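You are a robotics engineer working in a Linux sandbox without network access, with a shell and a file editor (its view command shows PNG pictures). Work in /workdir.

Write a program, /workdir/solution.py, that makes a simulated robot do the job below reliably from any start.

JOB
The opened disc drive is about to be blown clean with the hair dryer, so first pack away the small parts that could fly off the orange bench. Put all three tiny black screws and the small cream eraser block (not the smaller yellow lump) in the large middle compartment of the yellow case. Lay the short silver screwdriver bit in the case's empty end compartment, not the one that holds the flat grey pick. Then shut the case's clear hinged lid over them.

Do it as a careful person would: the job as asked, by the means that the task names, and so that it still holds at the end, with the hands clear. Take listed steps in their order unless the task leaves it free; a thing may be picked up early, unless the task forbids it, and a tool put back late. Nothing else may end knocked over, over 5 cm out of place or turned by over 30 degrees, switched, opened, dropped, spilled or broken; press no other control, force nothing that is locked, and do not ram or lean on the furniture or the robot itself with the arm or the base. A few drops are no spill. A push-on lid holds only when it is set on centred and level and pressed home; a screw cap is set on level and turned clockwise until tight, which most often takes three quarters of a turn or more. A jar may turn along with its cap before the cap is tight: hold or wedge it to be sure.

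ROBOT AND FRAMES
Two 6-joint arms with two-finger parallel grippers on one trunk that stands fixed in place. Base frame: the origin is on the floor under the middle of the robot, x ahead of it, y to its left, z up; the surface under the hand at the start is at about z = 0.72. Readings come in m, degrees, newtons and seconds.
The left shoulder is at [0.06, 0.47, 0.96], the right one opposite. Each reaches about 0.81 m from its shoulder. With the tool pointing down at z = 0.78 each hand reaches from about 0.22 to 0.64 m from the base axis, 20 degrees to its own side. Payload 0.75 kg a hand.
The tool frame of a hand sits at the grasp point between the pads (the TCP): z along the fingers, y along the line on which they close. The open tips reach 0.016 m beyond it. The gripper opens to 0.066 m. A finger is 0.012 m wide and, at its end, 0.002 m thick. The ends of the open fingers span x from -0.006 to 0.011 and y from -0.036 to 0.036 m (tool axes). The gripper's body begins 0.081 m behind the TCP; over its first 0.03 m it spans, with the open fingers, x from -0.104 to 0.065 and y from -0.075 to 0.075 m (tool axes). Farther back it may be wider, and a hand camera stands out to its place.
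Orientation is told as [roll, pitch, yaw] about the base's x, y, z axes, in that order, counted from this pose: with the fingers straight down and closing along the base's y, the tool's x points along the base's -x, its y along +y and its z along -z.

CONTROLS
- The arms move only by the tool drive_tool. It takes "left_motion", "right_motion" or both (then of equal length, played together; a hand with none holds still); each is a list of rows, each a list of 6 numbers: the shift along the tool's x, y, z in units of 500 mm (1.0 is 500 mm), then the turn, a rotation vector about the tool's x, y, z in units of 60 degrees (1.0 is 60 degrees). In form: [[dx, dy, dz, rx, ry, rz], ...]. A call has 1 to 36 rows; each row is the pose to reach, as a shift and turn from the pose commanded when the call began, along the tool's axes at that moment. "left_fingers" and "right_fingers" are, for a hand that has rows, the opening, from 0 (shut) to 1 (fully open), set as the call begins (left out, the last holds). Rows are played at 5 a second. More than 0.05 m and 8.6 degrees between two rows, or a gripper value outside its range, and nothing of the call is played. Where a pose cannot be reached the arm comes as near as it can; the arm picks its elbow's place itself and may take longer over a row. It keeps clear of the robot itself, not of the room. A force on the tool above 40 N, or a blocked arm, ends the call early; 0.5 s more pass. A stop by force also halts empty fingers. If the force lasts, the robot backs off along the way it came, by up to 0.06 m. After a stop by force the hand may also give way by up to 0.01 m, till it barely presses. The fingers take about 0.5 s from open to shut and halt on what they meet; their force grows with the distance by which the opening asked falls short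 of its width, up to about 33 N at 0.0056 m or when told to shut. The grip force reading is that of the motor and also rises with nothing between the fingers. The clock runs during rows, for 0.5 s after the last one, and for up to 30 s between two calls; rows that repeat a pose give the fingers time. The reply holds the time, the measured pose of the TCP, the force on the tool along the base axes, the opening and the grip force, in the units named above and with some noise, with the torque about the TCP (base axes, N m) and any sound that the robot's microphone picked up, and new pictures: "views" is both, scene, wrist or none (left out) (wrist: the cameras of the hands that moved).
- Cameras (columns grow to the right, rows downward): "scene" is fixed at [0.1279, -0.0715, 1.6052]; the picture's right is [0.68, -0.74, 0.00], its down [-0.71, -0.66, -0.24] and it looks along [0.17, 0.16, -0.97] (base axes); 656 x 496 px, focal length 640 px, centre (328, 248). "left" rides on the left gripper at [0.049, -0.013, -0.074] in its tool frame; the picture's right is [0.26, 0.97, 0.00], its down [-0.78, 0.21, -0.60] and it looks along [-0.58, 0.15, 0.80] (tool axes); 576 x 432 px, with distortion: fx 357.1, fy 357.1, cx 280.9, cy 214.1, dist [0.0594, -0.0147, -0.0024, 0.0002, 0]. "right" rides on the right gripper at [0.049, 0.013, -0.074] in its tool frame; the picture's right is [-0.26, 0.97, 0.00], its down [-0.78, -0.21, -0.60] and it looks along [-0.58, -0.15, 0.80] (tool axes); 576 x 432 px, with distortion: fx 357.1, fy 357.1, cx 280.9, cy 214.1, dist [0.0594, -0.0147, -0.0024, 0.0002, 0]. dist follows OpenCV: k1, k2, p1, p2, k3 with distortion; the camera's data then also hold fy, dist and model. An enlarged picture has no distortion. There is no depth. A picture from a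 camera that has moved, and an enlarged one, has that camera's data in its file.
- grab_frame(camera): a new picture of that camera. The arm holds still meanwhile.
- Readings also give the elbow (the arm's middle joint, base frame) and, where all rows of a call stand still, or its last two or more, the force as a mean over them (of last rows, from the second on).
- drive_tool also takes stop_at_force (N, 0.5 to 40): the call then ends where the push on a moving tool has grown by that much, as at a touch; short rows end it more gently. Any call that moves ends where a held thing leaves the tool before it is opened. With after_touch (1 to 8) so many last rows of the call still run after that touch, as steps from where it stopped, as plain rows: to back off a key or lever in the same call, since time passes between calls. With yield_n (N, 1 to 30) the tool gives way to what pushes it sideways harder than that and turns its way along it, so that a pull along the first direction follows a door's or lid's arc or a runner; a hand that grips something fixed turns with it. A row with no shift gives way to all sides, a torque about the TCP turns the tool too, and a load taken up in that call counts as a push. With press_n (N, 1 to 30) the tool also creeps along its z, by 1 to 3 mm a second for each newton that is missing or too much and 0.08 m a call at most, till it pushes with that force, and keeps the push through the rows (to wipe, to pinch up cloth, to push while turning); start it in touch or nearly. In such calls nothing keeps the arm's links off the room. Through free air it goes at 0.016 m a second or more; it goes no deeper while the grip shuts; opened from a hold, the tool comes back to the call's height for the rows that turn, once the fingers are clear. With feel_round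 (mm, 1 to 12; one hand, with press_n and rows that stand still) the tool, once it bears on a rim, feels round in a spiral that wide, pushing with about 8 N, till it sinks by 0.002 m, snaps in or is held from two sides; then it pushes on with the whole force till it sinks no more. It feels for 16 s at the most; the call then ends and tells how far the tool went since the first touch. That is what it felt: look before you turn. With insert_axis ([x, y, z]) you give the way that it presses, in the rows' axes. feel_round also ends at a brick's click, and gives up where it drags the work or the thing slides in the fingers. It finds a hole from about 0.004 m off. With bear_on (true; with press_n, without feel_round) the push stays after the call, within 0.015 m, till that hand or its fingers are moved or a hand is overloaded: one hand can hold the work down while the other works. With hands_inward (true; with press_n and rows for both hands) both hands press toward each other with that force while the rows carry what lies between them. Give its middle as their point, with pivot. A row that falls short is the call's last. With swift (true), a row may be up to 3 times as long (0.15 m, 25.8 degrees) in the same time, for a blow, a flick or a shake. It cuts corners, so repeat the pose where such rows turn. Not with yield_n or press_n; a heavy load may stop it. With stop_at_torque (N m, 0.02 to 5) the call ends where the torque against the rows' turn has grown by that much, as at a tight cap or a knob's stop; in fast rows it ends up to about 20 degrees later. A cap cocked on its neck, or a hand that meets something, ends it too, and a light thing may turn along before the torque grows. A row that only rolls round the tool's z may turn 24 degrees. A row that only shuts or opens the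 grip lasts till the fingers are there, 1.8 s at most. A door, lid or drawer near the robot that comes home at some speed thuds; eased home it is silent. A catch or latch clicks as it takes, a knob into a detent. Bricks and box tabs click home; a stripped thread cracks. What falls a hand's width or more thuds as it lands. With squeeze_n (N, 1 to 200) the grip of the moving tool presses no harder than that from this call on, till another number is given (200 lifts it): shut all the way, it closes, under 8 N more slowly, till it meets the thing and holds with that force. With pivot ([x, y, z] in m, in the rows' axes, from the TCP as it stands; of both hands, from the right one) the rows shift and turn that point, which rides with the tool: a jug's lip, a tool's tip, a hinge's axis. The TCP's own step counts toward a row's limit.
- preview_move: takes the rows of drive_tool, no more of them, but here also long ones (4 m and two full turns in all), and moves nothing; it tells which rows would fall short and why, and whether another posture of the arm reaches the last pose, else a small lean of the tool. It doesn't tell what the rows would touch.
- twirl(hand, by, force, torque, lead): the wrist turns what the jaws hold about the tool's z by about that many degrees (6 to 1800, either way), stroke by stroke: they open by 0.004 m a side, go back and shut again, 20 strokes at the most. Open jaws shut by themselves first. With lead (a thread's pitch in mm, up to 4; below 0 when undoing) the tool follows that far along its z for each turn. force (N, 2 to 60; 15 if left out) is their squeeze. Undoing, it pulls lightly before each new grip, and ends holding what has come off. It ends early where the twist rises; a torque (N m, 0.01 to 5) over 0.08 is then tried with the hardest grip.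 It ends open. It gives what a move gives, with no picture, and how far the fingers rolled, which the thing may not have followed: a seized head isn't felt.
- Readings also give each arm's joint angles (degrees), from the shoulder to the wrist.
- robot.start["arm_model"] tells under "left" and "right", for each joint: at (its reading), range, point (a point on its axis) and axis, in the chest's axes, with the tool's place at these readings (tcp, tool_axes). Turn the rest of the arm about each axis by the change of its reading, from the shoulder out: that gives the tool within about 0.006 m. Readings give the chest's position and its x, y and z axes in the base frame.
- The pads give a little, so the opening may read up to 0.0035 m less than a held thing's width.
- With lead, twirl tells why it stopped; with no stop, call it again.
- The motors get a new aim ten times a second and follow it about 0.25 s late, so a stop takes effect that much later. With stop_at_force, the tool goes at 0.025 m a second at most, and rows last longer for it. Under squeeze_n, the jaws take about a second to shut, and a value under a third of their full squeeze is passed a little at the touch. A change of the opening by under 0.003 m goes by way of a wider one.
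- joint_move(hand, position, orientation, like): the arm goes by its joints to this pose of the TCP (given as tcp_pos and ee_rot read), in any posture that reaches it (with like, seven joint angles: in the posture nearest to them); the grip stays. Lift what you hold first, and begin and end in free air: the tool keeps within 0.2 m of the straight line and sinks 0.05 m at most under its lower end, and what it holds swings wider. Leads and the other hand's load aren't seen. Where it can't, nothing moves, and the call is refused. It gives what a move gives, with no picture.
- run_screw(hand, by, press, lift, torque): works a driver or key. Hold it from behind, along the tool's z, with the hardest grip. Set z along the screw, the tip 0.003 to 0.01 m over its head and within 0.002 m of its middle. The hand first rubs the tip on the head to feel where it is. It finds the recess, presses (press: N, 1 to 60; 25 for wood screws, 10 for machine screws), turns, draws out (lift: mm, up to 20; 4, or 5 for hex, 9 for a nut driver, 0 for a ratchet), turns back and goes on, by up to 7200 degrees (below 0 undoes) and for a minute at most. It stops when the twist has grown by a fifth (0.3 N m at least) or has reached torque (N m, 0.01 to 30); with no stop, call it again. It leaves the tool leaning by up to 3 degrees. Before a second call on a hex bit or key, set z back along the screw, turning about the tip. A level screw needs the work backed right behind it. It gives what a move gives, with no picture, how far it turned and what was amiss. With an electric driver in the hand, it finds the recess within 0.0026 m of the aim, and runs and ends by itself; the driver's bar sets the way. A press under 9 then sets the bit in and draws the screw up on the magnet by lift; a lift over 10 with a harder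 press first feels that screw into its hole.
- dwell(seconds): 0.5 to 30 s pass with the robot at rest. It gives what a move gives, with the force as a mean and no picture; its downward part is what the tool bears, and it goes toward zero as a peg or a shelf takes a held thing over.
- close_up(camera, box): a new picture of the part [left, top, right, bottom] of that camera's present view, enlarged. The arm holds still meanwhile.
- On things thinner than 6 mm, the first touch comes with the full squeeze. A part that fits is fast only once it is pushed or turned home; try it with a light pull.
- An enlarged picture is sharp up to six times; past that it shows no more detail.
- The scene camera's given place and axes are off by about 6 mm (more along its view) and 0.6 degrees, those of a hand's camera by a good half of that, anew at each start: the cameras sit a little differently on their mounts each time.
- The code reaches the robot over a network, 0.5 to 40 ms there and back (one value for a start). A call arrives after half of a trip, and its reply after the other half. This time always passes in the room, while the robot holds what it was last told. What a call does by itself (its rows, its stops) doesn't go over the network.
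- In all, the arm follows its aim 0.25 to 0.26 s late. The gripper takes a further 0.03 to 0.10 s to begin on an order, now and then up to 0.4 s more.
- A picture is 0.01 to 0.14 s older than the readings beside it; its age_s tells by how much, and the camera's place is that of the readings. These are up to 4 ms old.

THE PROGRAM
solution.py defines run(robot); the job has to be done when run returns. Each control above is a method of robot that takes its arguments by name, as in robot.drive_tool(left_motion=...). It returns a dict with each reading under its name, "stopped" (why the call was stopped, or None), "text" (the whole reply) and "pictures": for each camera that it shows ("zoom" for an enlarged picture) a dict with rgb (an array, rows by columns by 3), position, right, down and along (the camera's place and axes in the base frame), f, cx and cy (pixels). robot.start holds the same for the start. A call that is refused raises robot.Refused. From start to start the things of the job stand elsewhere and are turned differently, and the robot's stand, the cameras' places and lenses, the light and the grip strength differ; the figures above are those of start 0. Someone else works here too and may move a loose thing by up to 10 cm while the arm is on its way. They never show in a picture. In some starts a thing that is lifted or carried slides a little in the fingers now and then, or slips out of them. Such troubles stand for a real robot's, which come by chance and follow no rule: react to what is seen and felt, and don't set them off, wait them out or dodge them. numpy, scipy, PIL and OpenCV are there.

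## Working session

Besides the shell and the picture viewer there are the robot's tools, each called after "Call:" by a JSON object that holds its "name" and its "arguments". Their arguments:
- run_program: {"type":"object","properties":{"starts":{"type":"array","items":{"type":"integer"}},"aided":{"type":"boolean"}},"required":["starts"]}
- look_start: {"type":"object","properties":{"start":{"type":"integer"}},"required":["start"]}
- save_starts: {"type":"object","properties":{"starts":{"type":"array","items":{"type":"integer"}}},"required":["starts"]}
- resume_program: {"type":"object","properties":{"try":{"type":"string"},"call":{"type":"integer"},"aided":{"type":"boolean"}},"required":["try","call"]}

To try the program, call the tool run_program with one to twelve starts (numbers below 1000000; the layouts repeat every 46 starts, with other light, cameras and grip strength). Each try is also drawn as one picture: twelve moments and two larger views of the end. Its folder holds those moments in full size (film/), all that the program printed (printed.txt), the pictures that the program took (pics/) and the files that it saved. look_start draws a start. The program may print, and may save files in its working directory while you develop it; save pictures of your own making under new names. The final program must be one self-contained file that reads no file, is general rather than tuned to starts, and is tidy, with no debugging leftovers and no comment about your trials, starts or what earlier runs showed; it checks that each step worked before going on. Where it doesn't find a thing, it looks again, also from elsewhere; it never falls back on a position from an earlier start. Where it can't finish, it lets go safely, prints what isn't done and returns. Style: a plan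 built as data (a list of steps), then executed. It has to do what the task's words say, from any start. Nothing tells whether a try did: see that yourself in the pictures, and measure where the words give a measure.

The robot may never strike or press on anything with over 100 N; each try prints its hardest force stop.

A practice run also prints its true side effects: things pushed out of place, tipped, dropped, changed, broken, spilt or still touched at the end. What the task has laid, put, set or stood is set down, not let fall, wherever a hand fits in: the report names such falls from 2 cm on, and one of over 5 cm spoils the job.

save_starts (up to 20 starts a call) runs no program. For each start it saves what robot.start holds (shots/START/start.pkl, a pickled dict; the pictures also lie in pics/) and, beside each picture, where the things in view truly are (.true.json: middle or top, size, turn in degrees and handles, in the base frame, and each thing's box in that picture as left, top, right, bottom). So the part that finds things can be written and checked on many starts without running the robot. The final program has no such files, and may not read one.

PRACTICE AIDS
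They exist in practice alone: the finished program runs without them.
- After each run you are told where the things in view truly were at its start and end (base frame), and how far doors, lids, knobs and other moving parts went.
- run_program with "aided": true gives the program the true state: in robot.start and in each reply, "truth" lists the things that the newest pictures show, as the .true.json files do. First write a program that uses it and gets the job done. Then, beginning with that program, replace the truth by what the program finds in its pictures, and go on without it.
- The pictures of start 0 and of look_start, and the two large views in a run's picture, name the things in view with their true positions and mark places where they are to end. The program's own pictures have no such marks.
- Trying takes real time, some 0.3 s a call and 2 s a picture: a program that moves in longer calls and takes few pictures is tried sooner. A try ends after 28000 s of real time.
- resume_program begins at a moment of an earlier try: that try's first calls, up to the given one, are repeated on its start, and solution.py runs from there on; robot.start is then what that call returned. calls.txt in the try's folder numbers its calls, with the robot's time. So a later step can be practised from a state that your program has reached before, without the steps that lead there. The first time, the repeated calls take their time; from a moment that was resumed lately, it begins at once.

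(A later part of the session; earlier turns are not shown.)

```bash
cd /workdir && wc -l parts/*.py && cat parts/10_base.py parts/50_arm.py
```

```text
  211 parts/10_base.py
  144 parts/20_case.py
  153 parts/30_parts.py
   64 parts/40_room.py
  233 parts/50_arm.py
  236 parts/60_grips.py
  343 parts/70_job.py
 1384 total
"""Pack the screws, the eraser and the bit into the yellow case and shut its lid.

The scene camera maps the bench. Each arm calibrates its joints and its camera
on the rim of the case, and every grasp and release is then aimed with the hand
camera. The steps of the job are listed in PLAN at the end of the file.
"""
import itertools
from collections import Counter
from contextlib import suppress
from dataclasses import dataclass, replace
from typing import Callable

import cv2
import numpy as np
from scipy import ndimage
from scipy.optimize import least_squares
from scipy.spatial.transform import Rotation

MM = 0.001
DEG = np.pi / 180
BENCH_Z = 0.72
UP = np.array([0.0, 0.0, 1.0])


class Trouble(Exception):
    """A step did not work."""


# ---------------------------------------------------------------- geometry

def pose(position=(0, 0, 0), rotation=np.eye(3)):
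    position = np.asarray(position, float)
    frames = np.zeros(np.broadcast_shapes(position.shape[:-1], rotation.shape[:-2]) + (4, 4))
    frames[..., :3, :3], frames[..., :3, 3], frames[..., 3, 3] = rotation, position, 1
    return frames


def turn(axis, angle):
    """Rotation matrices about the x (0), y (1) or z (2) axis."""
    a, b = (axis + 1) % 3, (axis + 2) % 3
    matrix = np.zeros(np.shape(angle) + (3, 3))
    matrix[..., axis, axis] = 1
    matrix[..., a, a] = matrix[..., b, b] = np.cos(angle)
    matrix[..., b, a], matrix[..., a, b] = np.sin(angle), -np.sin(angle)
    return matrix


def nudge(six):
    """The pose made of a shift and a rotation vector."""
    return pose(six[:3], cv2.Rodrigues(np.asarray(six[3:], float))[0])


def invert(frame):
    return np.linalg.inv(frame)


def carry(frame, points):
    """Points given in a frame, in the frame's parent."""
    return np.asarray(points) @ frame[:3, :3].T + frame[:3, 3]


def shifted(frame, shift):
    return pose(frame[..., :3, 3] + shift, frame[..., :3, :3])


def on_bench(xy, yaw=0.0):
    return pose([xy[0], xy[1], BENCH_Z], turn(2, yaw))


def yaw_of(frame):
    return np.arctan2(frame[1, 0], frame[0, 0])


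def norm(vectors):
    return np.linalg.norm(vectors, axis=-1)


def unit(vectors):
    return vectors / norm(vectors)[..., None]


def wrap(angle, period=2 * np.pi):
    return (angle + period / 2) % period - period / 2


def square_round(centre, half):
    return centre + np.array(list(itertools.product((-half, half), (-half, half), (0,))))


def plane_grid(half_x, half_y, step, z):
    """Points of a level plane; columns run along x and rows along y."""
    x, y = np.meshgrid(*(np.arange(-round(h / step), round(h / step) + 1) * step for h in (half_x, half_y)))
    return np.stack([x, y, np.full_like(x, z)], axis=-1)


# ---------------------------------------------------------------- the hand's shape (tool frame)

FULL_GAP = 66 * MM
TIP = np.array([3, 0, 16]) * MM
# Sections of a finger in mm: z, least x, greatest x, inner and outer face beyond half the gap.
FINGER_SECTIONS = np.array([[16, -2.5, 8.5, 0, 1.5], [-20, -16, 18, 3, 19], [-35, -22, 24, 5, 25],
                            [-48, -27, 32, 6, 28], [-78, -18, 24, 7, 28]]) * MM
# Corners of the rail, the hand camera, the camera bracket and the wrist.
HAND_BLOCKS = np.array([[[-20, -75, -105], [24, 75, -79]], [[24, -26, -97], [65, 26, -73]],
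                        [[-112, -25, -140], [-35, 25, -98]], [[-36, -36, -220], [36, 36, -105]]]) * MM


def finger_points(gap, side):
    heights = TIP[2] - np.array([0, 3, 6, 9, 12, 15, 18, 23, 29, 36, 43, 51, 58, 64, 72, 80, 88]) * MM
    low, high, inner, outer = (np.interp(-heights, -FINGER_SECTIONS[:, 0], FINGER_SECTIONS[:, k])
                               for k in range(1, 5))
    lines = [*itertools.product((low, high), (inner, outer)), ((low + high) / 2, outer)]
    return np.vstack([np.c_[x, side * (gap / 2 + y), heights] for x, y in lines])


def block_points(corners, spacing):
    """Points along the edges of a box."""
    axes = [np.linspace(a, b, 2 + int((b - a) / spacing)) for a, b in zip(*corners)]
    points = np.array(list(itertools.product(*axes)))
    return points[((points == corners[0]) | (points == corners[1])).sum(axis=1) >= 2]


def block_distance(points, corners):
    beyond = np.abs(points - corners.mean(axis=0)) - (corners[1] - corners[0]) / 2
    return norm(np.maximum(beyond, 0)) + np.minimum(beyond.max(axis=-1), 0)


BODY_POINTS = np.vstack([block_points(block, 16 * MM) for block in HAND_BLOCKS])


def hand_points(gap):
    return np.vstack([finger_points(gap, 1), finger_points(gap, -1), BODY_POINTS])


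def tip_of(frames):
    return frames[..., :3, :3] @ TIP + frames[..., :3, 3]


def pose_for_tip(tip, rotation):
    return pose(tip - rotation @ TIP, rotation)


# ---------------------------------------------------------------- pictures

def camera_of(picture):
    axes = np.array([picture["right"], picture["down"], picture["along"]]).T
    return pose(picture["position"], Rotation.from_matrix(axes).as_matrix())


class View:
    """A picture without distortion and the place of its camera."""

    def __init__(self, picture, camera):
        self.rgb = np.asarray(picture["rgb"], np.float32)
        self.focal, self.centre = picture["f"], np.array([picture["cx"], picture["cy"]])
        self.camera = camera
        self.clear = np.ones(self.rgb.shape[:2], np.uint8)

    def project(self, points):
        local = carry(invert(self.camera), points)
        return local[..., :2] / np.maximum(local[..., 2:], MM) * self.focal + self.centre

    def rays(self, pixels):
        """Directions of pixels in the camera's own frame."""
        flat = (np.asarray(pixels, float) - self.centre) / self.focal
        return np.concatenate([flat, np.ones_like(flat[..., :1])], axis=-1)

    def ground(self, pixels, z):
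        return hit_level(self.camera, self.rays(pixels), z)

    def pixel_size(self, point):
        return carry(invert(self.camera), point)[2] / self.focal

    def sample(self, points):
        """Colours at a grid of points, and which of the points are in clear view."""
        pixels = np.clip(self.project(points), -99, 9999).astype(np.float32)
        return (cv2.remap(self.rgb, pixels, None, cv2.INTER_LINEAR, borderMode=cv2.BORDER_REPLICATE),
                cv2.remap(self.clear, pixels, None, cv2.INTER_NEAREST) > 0)

    def hide_fingers(self, tool, gap):
        for side in (1, -1):
            sections = finger_points(gap, side).reshape(5, -1, 3)
            for k in range(sections.shape[1] - 1):
                pixels = self.project(carry(tool, sections[:, k:k + 2].reshape(-1, 3)))
                cv2.fillConvexPoly(self.clear, cv2.convexHull(pixels.astype(np.int32)), 0)


def hit_level(camera, rays, z):
    """Where rays of a camera meet the level plane at height z."""
    directions = rays @ camera[:3, :3].T
    return camera[:3, 3] + directions * (z - camera[2, 3]) / np.minimum(directions[..., 2:], -1e-3)


def zoom_box(view, points, least=0):
    """The part of a whole view that holds the points, in the view's own proportions."""
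    size = np.array(view.rgb.shape[1::-1])
    pixels = np.clip(view.project(points), 0, size)
    low, high = pixels.min(axis=0), pixels.max(axis=0)
    span = size * np.clip(((high - low) / size).max(), max(least, 1 / 6), 1)
    corner = np.clip((low + high - span) / 2, 0, size - span)
    return [int(v) for v in np.r_[corner, corner + span]]


def channels(rgb, blur):
    return cv2.split(cv2.GaussianBlur(rgb, (0, 0), blur))


def is_yellow(red, green, blue):
    return (green - blue > 0.52 * (red - blue)) & (red - blue > 0.5 * red) & (red > 60) & (green < 1.1 * red)


# ---------------------------------------------------------------- the arms

UPPER_ARM = np.array([0.06, 0.0, 0.3])
FOREARM = 0.3
HAND_LENGTH = 0.2
MOVING_JOINTS = [0, 1, 3, 4, 5, 6]
DOWN = np.diag([-1.0, 1.0, -1.0])
FRICTION = np.array([0.13, 1.05, 0.25, 0.06, 0.05, 0.05]) * DEG
# Likely errors of the six joint readings, of the camera's mount and of the shoulder's place.
ERROR_SPREAD = np.r_[np.array([1.5, 0.5, 0.5, 3.5, 3.5, 3.5]) * DEG, np.array([3, 3, 6]) * MM, [0.35 * DEG] * 3,
                     np.array([12, 12, 0.3]) * MM]


def forward(joints):
    """Poses of the tool about the shoulder."""
    waist, shoulder, elbow, roll, bend, spin = np.moveaxis(joints, -1, 0)
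    upper = turn(2, waist) @ turn(1, shoulder)
    fore = upper @ turn(1, elbow)
    hand = fore @ turn(2, roll) @ turn(1, bend) @ turn(2, spin)
    return pose(upper @ UPPER_ARM + fore[..., 2] * FOREARM + hand[..., 2] * HAND_LENGTH, hand)


def inverse(frames):
    """Joint angles for poses about the shoulder; NaN where they lie too far off."""
    wrist = frames[..., :3, 3] - frames[..., :3, 2] * HAND_LENGTH
    length, slant = norm(UPPER_ARM), np.arctan2(UPPER_ARM[0], UPPER_ARM[2])
    cosine = (norm(wrist) ** 2 - length ** 2 - FOREARM ** 2) / (2 * length * FOREARM)
    fold = np.arccos(np.where(np.abs(cosine) <= 1, cosine, np.nan))
    waist = np.arctan2(wrist[..., 1], wrist[..., 0])
    shoulder = (np.arctan2(norm(wrist[..., :2]), wrist[..., 2]) - slant
                - np.arctan2(FOREARM * np.sin(fold), length + FOREARM * np.cos(fold)))
    hand = turn(1, -shoulder - fold - slant) @ turn(2, -waist) @ frames[..., :3, :3]
    return np.stack([waist, shoulder, fold + slant, np.arctan2(hand[..., 1, 2], hand[..., 0, 2]),
                     np.arccos(np.clip(hand[..., 2, 2], -1, 1)), np.arctan2(hand[..., 2, 1], -hand[..., 2, 0])], -1)


def row_between(start, frames):
    """Rows of drive_tool that lead from one pose to others."""
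    change = invert(start) @ frames
    return np.c_[change[:, :3, 3] / 0.5, Rotation.from_matrix(change[:, :3, :3]).as_rotvec() / (60 * DEG)]


def lag(joints, ways):
    """How far the joints trail their aims when they turn these ways; the shoulder's lag grows with the reach."""
    frame, lags = forward(joints), ways * FRICTION
    reach = norm(frame[:2, 3] - frame[:2, 2] * HAND_LENGTH)
    lags[1] += (1.3 * lags[1] - 3.2 * DEG) * (reach - 0.43)
    return lags


class Link:
    """The robot, its latest readings and the number of clicks that it has heard."""

    def __init__(self, robot):
        self.robot, self.readings, self.clicks = robot, robot.start, 0

    def call(self, control, **arguments):
        try:
            reply = getattr(self.robot, control)(**arguments)
        except self.robot.Refused as refusal:
            raise Trouble(f"{control} was refused: {refusal}") from refusal
        if "left_tcp_pos" in reply:
            self.readings = reply
        self.clicks += "click" in str(reply.get("heard"))
        return reply

    def picture(self, camera, box=None):
        if box is None:
            return self.call("grab_frame", camera=camera)["pictures"][camera]
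        return self.call("close_up", camera=camera, box=box)["pictures"]["zoom"]


class Arm:
    """One arm, with the errors of its readings and the lag of its joints taken out."""

    def __init__(self, link, side):
        self.link, self.side = link, side
        start = link.robot.start
        model = start["arm_model"][side]
        self.shoulder = np.array(model["point"][1]) + start["chest position"]
        self.limits = np.array(model["range"])[MOVING_JOINTS].T * DEG + [[4 * DEG], [-3 * DEG]]
        self.limits[0, [2, 4]] = 28 * DEG, 15 * DEG
        self.lens = start["pictures"][side]
        self.mount = invert(self.read_pose()) @ camera_of(self.lens)
        self.errors = np.zeros(len(ERROR_SPREAD))
        self.aim, self.gap = self.joints(), self.read("finger_gap")
        self.lead, self.ways = np.zeros(6), np.zeros(6)

    def read(self, name):
        return self.link.readings[f"{self.side}_{name}"]

    def read_pose(self):
        rotation = Rotation.from_euler("xyz", self.read("ee_rot"), degrees=True).as_matrix()
        return pose(self.read("tcp_pos"), rotation @ DOWN)

    def joints(self):
        return inverse(shifted(self.read_pose(), -self.shoulder))

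    def tool_at(self, joints, errors=None):
        errors = self.errors if errors is None else errors
        return shifted(forward(joints + errors[:6]), self.shoulder + errors[12:])

    def camera_at(self, joints, errors):
        return self.tool_at(joints, errors) @ self.mount @ nudge(errors[6:12])

    def tool(self):
        return self.tool_at(self.joints())

    def tip(self):
        return tip_of(self.tool())

    def joints_for(self, frames):
        return wrap(inverse(shifted(frames, -self.shoulder - self.errors[12:])) - self.errors[:6])

    def slack(self, frames):
        """How far each pose keeps the joints from their limits; below zero where it is out of reach."""
        joints = self.joints_for(frames)
        return np.nan_to_num(np.minimum(joints - self.limits[0], self.limits[1] - joints).min(axis=-1), nan=-1.0)

    def look(self, points):
        """A close picture of the points, and the joint angles at which it was taken."""
        whole = View(self.lens, self.camera_at(self.joints(), self.errors))
        picture = self.link.picture(self.side, zoom_box(whole, points))
        joints = inverse(shifted(camera_of(picture) @ invert(self.mount), -self.shoulder))
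        view = View(picture, self.camera_at(joints, self.errors))
        view.hide_fingers(self.tool_at(joints), self.read("finger_gap"))
        return view, joints

    def path(self, stations, pace):
        """Poses that take the fingertips in straight lines through the stations, one pace apart."""
        frames, previous = [], self.tool()
        for station in stations:
            first, last = self.joints_for(previous), self.joints_for(station)
            ends = tip_of(previous), tip_of(station)
            count = int(max(norm(ends[1] - ends[0]) / pace, np.abs(last - first).max() / (6 * DEG))) + 2
            rotations = self.tool_at(np.linspace(first, last, count))[:, :3, :3]
            frames.append(pose_for_tip(np.linspace(*ends, count), rotations)[1:])
            previous = station
        return np.concatenate(frames)

    def drive(self, aims, gap=None, **options):
        """Send joint aims as rows, cutting steps that are too long for one row."""
        aims = np.vstack([self.aim, aims])
        steps = row_between(forward(aims[:-1]), forward(aims[1:]))
        cuts = np.maximum(norm(steps[:, :3]) / 0.09, norm(steps[:, 3:]) / 0.135).astype(int) + 2
        aims = np.vstack([np.linspace(a, b, count)[1:] for a, b, count in zip(aims, aims[1:], cuts)])
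        if gap is not None:
            self.gap = gap
            options[f"{self.side}_fingers"] = float(np.clip(gap / FULL_GAP, 0, 1))
        for chunk in np.array_split(aims, -(-len(aims) // 36)):
            options[f"{self.side}_motion"] = row_between(forward(self.aim), forward(chunk)).tolist()
            reply = self.link.call("drive_tool", **options)
            self.aim = chunk[-1]
            if reply["stopped"] or "out of reach" in reply["text"]:
                self.aim, self.lead, self.ways = self.joints(), np.zeros(6), np.zeros(6)
                raise Trouble(f"the {self.side} arm stopped: {reply['stopped'] or 'out of reach'}")

    def follow(self, path, gap=None, learning=0.4):
        """Move through joint positions, with each aim ahead by the lag that its joint will have."""
        previous, aims = self.joints(), []
        for joints in path:
            ways = np.where(np.abs(joints - previous) > FRICTION / 5, np.sign(joints - previous), self.ways)
            if ways[1] != self.ways[1]:
                aims.append(previous + self.lead + lag(previous, ways))
            aims.append(joints + self.lead + lag(joints, ways))
            self.ways, previous = ways, np.where((joints - previous) * ways > 0, joints, previous)
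        self.drive(aims + aims[-1:] * min(len(aims), 3), gap)
        self.lead += learning * np.clip(path[-1] - self.joints(), -1.5 * DEG, 1.5 * DEG)

    def move(self, stations, pace=35 * MM, tolerance=6 * MM, gap=None):
        """Move through free air and correct what is missing at the end; the tolerance may differ by axis."""
        path = self.path(stations, pace)
        if self.slack(path).min() < -3.5 * DEG:
            raise Trouble(f"the {self.side} arm cannot reach there")
        self.follow(self.joints_for(path), gap)
        for leeway in np.array([0, 0, 0, 0.2, 0.5, 1, 2, 4]) * MM:
            if norm((tip_of(path[-1]) - self.tip()) / (tolerance + leeway)) < 1:
                return
            self.follow(self.joints_for(path[-1:]))
        raise Trouble(f"the {self.side} arm does not get to its place")

    def glide(self, stations, pace):
        """Move slowly where the hand may touch something, without making up for what holds it back."""
        path = self.path(stations, pace)
        if self.slack(path).min() < -3.5 * DEG:
            raise Trouble(f"the {self.side} arm cannot reach there")
        self.follow(self.joints_for(path), learning=0)

    def feel_down(self, frame, depth, firmness=3.5 * MM):
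        """Go down from a pose in small steps until the fingertips stay behind by that much."""
        for sink in np.arange(0, depth + MM, 3 * MM):
            self.glide([shifted(frame, -UP * sink)], 20 * MM)
            if self.tip()[2] > tip_of(frame)[2] - sink + firmness:
                break

    def set_fingers(self, gap, rows, pressing=False, **options):
        """Open or shut the fingers; unless the hand is to keep pressing, the joints rest within their friction."""
        aim = self.aim
        if not pressing:
            self.ways = np.zeros(6)
            aim = self.joints() + self.lead + lag(self.joints(), self.ways)
        self.drive([aim] * rows, gap, **options)

    def holds_something(self):
        return self.gap == 0 and self.read("finger_gap") > 0.5 * MM


@dataclass(eq=False)
class Shot:
    """A view of the case from a hand, the joint angles for it, and the pieces of the rim with their rays."""
    view: View
    joints: np.ndarray
    seen: tuple

    def misses(self, arm, case, errors):
        return rim_misses(arm.camera_at(self.joints, errors), case, *self.seen)


def fit_errors(arm, case, shots, scale):
    arm.errors = robust_fit(lambda errors: np.concatenate([shot.misses(arm, case, errors) for shot in shots]),
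                            arm.errors, ERROR_SPREAD, scale)


def refine_errors(arm, case, shots):
    """Trace the rim anew and fit again; returns how many shots bear the result out."""
    for gate, scale in ((2.5 * MM, 1.0), (1.5 * MM, 0.7)):
        for shot in shots:
            shot.view.camera = arm.camera_at(shot.joints, arm.errors)
            shot.seen = trace_rim(shot.view, case, gate)
        fit_errors(arm, case, shots, scale)
    return sum(np.sum(np.abs(shot.misses(arm, case, arm.errors)) < 1) > 25 for shot in shots)
```

```bash
cd /workdir && cat parts/70_job.py
```

```text
# ---------------------------------------------------------------- the job

WORK_MIDDLE, WORK_HALF = (0.45, 0.0), (0.27, 0.46)
SEARCH_RADIUS = 0.4


class Job:
    def __init__(self, robot):
        self.link = Link(robot)
        self.arms = {side: Arm(self.link, side) for side in ("left", "right")}
        self.scene_fix = None
        self.room = None
        self.parts = []
        self.missed = []
        self.tried = []
        self.taken = Counter()

    # ---- moving about

    def travel(self, arm, goal, gap, tolerance=6 * MM):
        """Take the empty hand to a pose; the fingers are set once they are well above the bench."""
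        routes = list(high_routes(arm.tool(), goal))
        route = choose_route(arm, self.room, routes, min(gap, arm.gap)) if self.room else routes[0]
        if route is None:
            raise Trouble(f"the {arm.side} hand has no free way")
        if norm(tip_of(route[0]) - arm.tip()) > 12 * MM:
            arm.move(route[:1], 20 * MM, 12 * MM)
        if norm(tip_of(route[1]) - tip_of(goal)) > MM:
            arm.move(route[1:2], gap=gap)
            arm.move([goal], 20 * MM, tolerance)
        else:
            arm.move([goal], tolerance=tolerance, gap=gap)

    def park(self, but=None):
        for arm in self.arms.values():
            home = pose([0.28, 0.4 * np.sign(arm.shoulder[1]), 0.98], DOWN)
            if arm is not but and norm(arm.tip() - tip_of(home)) > 40 * MM:
                self.travel(arm, home, FULL_GAP, 20 * MM)

    def carry_over(self, arm, goals, width):
        """Carry a held part to above the first of the poses to which a way is free; returns that pose."""
        for goal in goals:
            route = choose_route(arm, self.room, low_routes(arm, self.room.case, raised(goal, CARRY_HEIGHT)), width)
            if route:
                for station in route:
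                    arm.move([station], 20 * MM, 5 * MM)
                return goal
        raise Trouble(f"the {arm.side} hand has no free way with its load")

    # ---- looking

    def scene_view(self, box=None):
        picture = self.link.picture("scene", box)
        return View(picture, (np.eye(4) if self.scene_fix is None else self.scene_fix) @ camera_of(picture))

    def locate_case(self, whole):
        """The case and a close view of it; the first time, the camera's place is corrected to make it lie level."""
        guess = spot_case(whole)
        if guess is None:
            raise Trouble("the yellow case is not in view")
        close = self.scene_view(zoom_box(whole, square_round(guess[:3, 3], 85 * MM)))
        first = self.scene_fix is None
        spread = np.r_[20 * MM, 20 * MM, np.array([20 * MM, 0.6 * DEG, 0.6 * DEG]) * (1 if first else 0.01), 5 * DEG]
        fits = [fit_case(close, guess @ pose(rotation=turn(2, angle)), spread, 10 * MM, np.arange(-4, 5, 2) * DEG)
                for angle in (0, np.pi)]
        found, pieces = max(fits, key=lambda fit: len(fit[1]))
        if len(pieces) < 40:
            raise Trouble("the rim of the case does not show")
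        case = on_bench(found[:2, 3], yaw_of(found))
        if first:
            self.scene_fix = case @ invert(found)
            whole.camera, close.camera = self.scene_fix @ whole.camera, self.scene_fix @ close.camera
        return case, close

    def bench_views(self, whole, case):
        """Enlarged views that cover the bench round the case."""
        size = np.array(whole.rgb.shape[1::-1])
        count = int(whole.pixel_size(case[:3, 3]) / (0.65 * MM)) + 1
        points = carry(on_bench(WORK_MIDDLE), plane_grid(*WORK_HALF, 20 * MM, 0)).reshape(-1, 3)
        tiles = np.unique(whole.project(points[norm(points - case[:3, 3]) < SEARCH_RADIUS]) * count // size, axis=0)
        boxes = [np.r_[np.maximum(tile * size / count - 4, 0), np.minimum((tile + 1) * size / count + 4, size)]
                 for tile in tiles if 0 <= tile.min() and tile.max() < count]
        return [self.scene_view([int(edge) for edge in box]) for box in boxes]

    def survey(self):
        """Map the bench with both arms out of the way."""
        self.park()
        whole = self.scene_view()
        case, close = self.locate_case(whole)
        lid_view = self.scene_view(zoom_box(whole, lid_corners(case, *np.arange(0, 181, 30) * DEG)))
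        patch = Patch(self.bench_views(whole, case), on_bench(WORK_MIDDLE), *WORK_HALF, 0.5 * MM)
        self.room = Room(case, measure_lid(lid_view, case), patch, whole)
        self.parts = parts_beside(patch, whole, case, self.room.lid_angle) + parts_inside(close, case)

    def calibrate(self, side):
        """Find the errors of an arm's readings from views of the case's rim."""
        arm, case, shots = self.arms[side], self.room.case, []
        arm.errors = np.zeros_like(arm.errors)
        frames, _ = viewpoints(arm, case[:3, 3])
        if len(frames) < 6:
            raise Trouble(f"the {side} camera cannot get near the case")
        joints = arm.joints_for(frames)
        chosen = spread_out(joints * [2, 2, 1, 2, 2, 1], int(np.abs(joints[:, 5]).argmin()), 6)
        for k in sorted(chosen, key=lambda k: -joints[k, 5]):
            self.travel(arm, frames[k], FULL_GAP, 15 * MM)
            view, angles = arm.look(square_round(case[:3, 3], 85 * MM))
            found, pieces = fit_case(view, case, np.r_[[30 * MM] * 3, [6 * DEG] * 3], 55 * MM,
                                     np.arange(-14, 15, 2) * DEG, np.arange(0.91, 1.1, 0.03))
            if len(pieces) > 25:
                shots.append(Shot(view, angles, trace_rim(view, found, MM)))
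                fit_errors(arm, case, shots, 2.0)
        if len(shots) < 5 or refine_errors(arm, case, shots) < 5:
            raise Trouble(f"the {side} camera's views of the case do not agree")
        self.park()
        if norm(self.locate_case(self.scene_view())[0][:3, 3] - case[:3, 3]) > 3 * MM:
            raise Trouble("the case has moved meanwhile")

    def look_from_hand(self, arm, frame, target):
        """Add what a hand camera sees round a point to the known parts."""
        self.park(but=arm)
        self.travel(arm, frame, FULL_GAP, 15 * MM)
        view, _ = arm.look(square_round(target, 90 * MM))
        patch = Patch([view], on_bench(target), 0.12, 0.12, 0.3 * MM)
        found = parts_beside(patch, view, self.room.case, self.room.lid_angle)
        if norm(target - self.room.case[:3, 3]) < MM:
            found += parts_inside(view, self.room.case)
        self.parts = without_doubles(self.parts + found)

    def lookouts(self, target, count):
        """Arms and poses for looks at a point, the first from straight above."""
        options = [(arm, frame, toward) for arm in self.arms.values() for frame, toward in zip(*viewpoints(arm, target))
                   if toward[2] > 0.8]
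        ways = np.array([toward for _, _, toward in options])
        for k in spread_out(ways, int(ways[:, 2].argmax()), count) if options else ():
            yield *options[k][:2], target

    def search(self, enough, widely):
        """Look into the case with the hands, and then over the bench round it, until enough has been seen."""
        middle = self.room.case[:3, 3]
        targets = carry(on_bench(WORK_MIDDLE), plane_grid(0.15, 0.3, 0.15, 0)).reshape(-1, 3) if widely else ()
        targets = sorted((target for target in targets if not self.room.is_built_up(target)),
                         key=lambda target: norm(target - middle))
        for lookout in itertools.chain(self.lookouts(middle, 3), *(self.lookouts(target, 1) for target in targets)):
            if enough():
                return
            with suppress(Trouble):
                self.look_from_hand(*lookout)

    def find_again(self, arm, part):
        """The part as the hand camera sees it from close by."""
        half = part.kind.length / 2 + 25 * MM
        view, _ = arm.look(square_round(part.centre, half))
        patch = Patch([view], on_bench(part.centre), half + 10 * MM, half + 10 * MM, 0.2 * MM, part.in_case)
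        for other in sorted(patch.parts(), key=lambda other: norm(other.centre - part.centre)):
            if other.kind is part.kind and norm(other.centre - part.centre) < (5 * MM if part.in_case else 14 * MM):
                if part.kind is SCREW:
                    other, likeness = fit_screw(view, replace(other, yaw=part.yaw))
                else:
                    likeness = np.cos(4 * wrap(other.yaw - part.yaw, np.pi)) * (np.cos(other.yaw - part.yaw) ** 2 > 0.5)
                if likeness > 0.55:
                    return replace(other, yaw=part.yaw + wrap(other.yaw - part.yaw, np.pi))
        raise Trouble(f"the {part.kind.name} is not where it was seen")

    def sight_case(self, arm):
        """The case as the hand camera sees it from close by."""
        view, _ = arm.look(carry(self.room.case, CASE_CORNERS))
        inside = Patch([view], shifted(self.room.case, UP * (RIM - PART_HEIGHT / 2)), 62 * MM, 34 * MM, MM)
        bench_showing = np.sum((inside.morph(inside.tint, cv2.MORPH_OPEN, 6 * MM) > 0.26) & inside.clear)
        view.clear[:] = 1
        spread = np.r_[2 * MM, 2 * MM, 0.5 * MM, 0.2 * DEG, 0.2 * DEG, 1.5 * DEG]
        found, pieces = refine_case(view, self.room.case, spread, trace_rim(view, self.room.case, 4 * MM))
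        if len(pieces) < 8 or bench_showing > 250:
            raise Trouble("the case is not where it was seen")
        return found

    # ---- handling a part

    def approach(self, part, spot):
        """Bring an open hand over a part; the grip is chosen anew if it lies otherwise than it seemed from afar."""
        self.room.take_out(part)
        for _ in range(3):
            grip = plan_grip(self.arms.values(), self.room, part, spot, self.tried)
            self.tried.append(grip.touching())
            self.park(but=grip.arm)
            self.travel(grip.arm, backed_off(grip.touching(), HOVER), grip.width + GRASP_ROOM, 3.5 * MM)
            part = self.find_again(grip.arm, part)
            if part.upright == grip.part.upright and abs(part.yaw - grip.part.yaw) < 15 * DEG:
                return replace(grip, part=part)
            self.tried.pop()
        raise Trouble(f"the views of the {part.kind.name} do not agree")

    def straddle(self, grip):
        """Feel for the surface on both sides of the part and bring the open fingers to the height of the grip."""
        arm, touching = grip.arm, grip.touching()
        arm.move([backed_off(touching, 13 * MM)], 6 * MM, 2.5 * MM)
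        arm.move([shifted(touching, UP * 4.5 * MM)], 3 * MM, np.array([1.5, 1.5, 2.5]) * MM)
        arm.feel_down(touching, 6 * MM, 2.5 * MM)
        surface = arm.tip()[2] - tip_of(touching)[2]
        if surface > 4.5 * MM:
            raise Trouble(f"the fingers do not get down beside the {grip.part.kind.name}")
        holding = shifted(grip.holding(), UP * surface)
        if grip.part.upright:
            arm.move([holding], 3 * MM, np.array([1.3, 1.3, 1.0]) * MM)
        return holding

    def check_hold(self, grip):
        if not grip.arm.holds_something() or not -4.5 * MM < grip.arm.read("finger_gap") - grip.width < 3 * MM:
            raise Trouble(f"the {grip.part.kind.name} is not properly in the fingers")

    def lift(self, grip, holding):
        self.taken[grip.part.kind] += 1
        grip.arm.set_fingers(0, 6, pressing=not grip.part.upright, squeeze_n=grip.part.kind.squeeze)
        grip.arm.move([raised(holding, CARRY_HEIGHT, True)], 6 * MM, 5 * MM)
        self.check_hold(grip)

    def lay(self, grip, spot):
        arm = grip.arm
        release = self.carry_over(arm, plan_releases(grip, self.room, spot)[0][:12], grip.width)
        release = self.sight_case(arm) @ invert(self.room.case) @ release
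        arm.move([raised(release, RIM + 5 * MM + grip.height)], 5 * MM, np.array([1.2, 1.2, 2.5]) * MM)
        self.check_hold(grip)
        arm.glide([release], 3 * MM)
        if norm((arm.tip() - tip_of(release))[:2]) > 6 * MM or arm.tip()[2] > BENCH_Z + RIM + 3 * MM:
            raise Trouble(f"the {grip.part.kind.name} does not go into its compartment")
        arm.set_fingers(grip.width + RELEASE_ROOM, 4)
        arm.glide([raised(release, CARRY_HEIGHT)], 4 * MM)

    def put_back(self, arm, grasp):
        """Set down what the fingers hold, if possible where it came from."""
        width = arm.read("finger_gap")
        with suppress(Trouble):
            if norm(arm.tip() - tip_of(grasp)) > 50 * MM:
                arm.move([raised(arm.tool(), CARRY_HEIGHT)], 6 * MM)
                self.carry_over(arm, [raised(grasp, CARRY_HEIGHT, True)], width)
            arm.move([backed_off(grasp, 8 * MM)], 6 * MM)
        with suppress(Trouble):
            arm.feel_down(arm.tool(), arm.tip()[2] - BENCH_Z)
        arm.set_fingers(width + GRASP_ROOM / 2, 4)

    def transfer(self, part, spot):
        try:
            grip = self.approach(part, spot)
        except Trouble:
            self.missed.append(part)
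            raise
        holding = self.straddle(grip)
        try:
            self.lift(grip, holding)
            self.lay(grip, spot)
        except Trouble:
            if grip.arm.holds_something():
                self.put_back(grip.arm, holding)
            raise

    # ---- the steps

    def loose(self, kind):
        """Parts that are still to be packed, the surest first, without those that the hands keep missing."""
        misses = {part: sum(map(part.matches, self.missed)) for part in self.parts}
        parts = [part for part in self.parts if part.kind is kind and not part.packed and misses[part] < 3]
        return sorted(parts, key=lambda part: part.doubt + 0.3 * misses[part])

    def signs(self, kind, number):
        """Two signs that so many parts are packed: they show in their compartment, and they lie nowhere else."""
        packed = sum(part.kind is kind and part.packed for part in self.parts)
        return min(packed, self.taken[kind]) >= number, len(self.loose(kind)) <= len(kind.spots) - number

    def pack(self, kind, number):
        self.search(lambda: self.loose(kind) or all(self.signs(kind, number)), widely=True)
        if not all(self.signs(kind, number)):
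            if not self.loose(kind):
                raise Trouble(f"no {kind.name} is to be seen")
            self.transfer(self.loose(kind)[0], kind.spots[number - 1])
            self.survey()
            self.search(lambda: self.signs(kind, number)[0], widely=False)
            if not any(self.signs(kind, number)):
                raise Trouble(f"the {kind.name} is not in its compartment")
        self.tried = []

    def check_contents(self, *kinds):
        for kind in kinds:
            if not any(self.signs(kind, len(kind.spots))):
                self.pack(kind, len(kind.spots))

    def shut_lid(self):
        arm, arc = plan_lid_push(list(self.arms.values()), self.room)
        self.park(but=arm)
        self.travel(arm, arc[0], 0, 3 * MM)
        clicks, self.room.lid_angle = self.link.clicks, 0.0
        arm.glide(arc[1:], 5 * MM)
        for firmness in (4 * MM, 10 * MM):
            if self.link.clicks == clicks:
                arm.feel_down(arc[-1], 15 * MM, firmness)
        caught = self.link.clicks > clicks or arm.tip()[2] < tip_of(arc[-1])[2] + 4 * MM
        arm.glide([raised(arc[-1], 45 * MM)], 5 * MM)
        self.survey()
        if not caught or self.room.lid_angle > 12 * DEG:
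            raise Trouble("the lid has not caught")


@dataclass(frozen=True)
class Step:
    what: str
    action: Callable
    arguments: tuple = ()
    tries: int = 3


PLAN = [
    Step("map the bench", Job.survey),
    Step("calibrate the left arm", Job.calibrate, ("left",)),
    Step("calibrate the right arm", Job.calibrate, ("right",)),
    Step("put the first screw in the middle compartment", Job.pack, (SCREW, 1), tries=6),
    Step("put the second screw in the middle compartment", Job.pack, (SCREW, 2), tries=6),
    Step("put the third screw in the middle compartment", Job.pack, (SCREW, 3), tries=6),
    Step("put the eraser in the middle compartment", Job.pack, (ERASER, 1), tries=6),
    Step("lay the bit in the empty end compartment", Job.pack, (BIT, 1), tries=6),
    Step("check that no part is left out", Job.check_contents, (SCREW, ERASER, BIT)),
    Step("shut the lid", Job.shut_lid),
    Step("take the hands clear", Job.park),
]


def carry_out(job, step):
    """Whether the step worked; after each failure the arms withdraw and the bench is mapped anew."""
    for _ in range(step.tries):
        try:
            step.action(job, *step.arguments)
            return True
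        except Trouble as trouble:
            print(f"Could not {step.what} at this attempt: {trouble}.")
        with suppress(Trouble):
            job.survey()
    return False


def run(robot):
    job = Job(robot)
    for number, step in enumerate(PLAN):
        if not carry_out(job, step):
            print("Not done: " + "; ".join(left.what for left in PLAN[number:]) + ".")
            return
    print("The screws, the eraser and the bit are packed and the lid is shut.")
```

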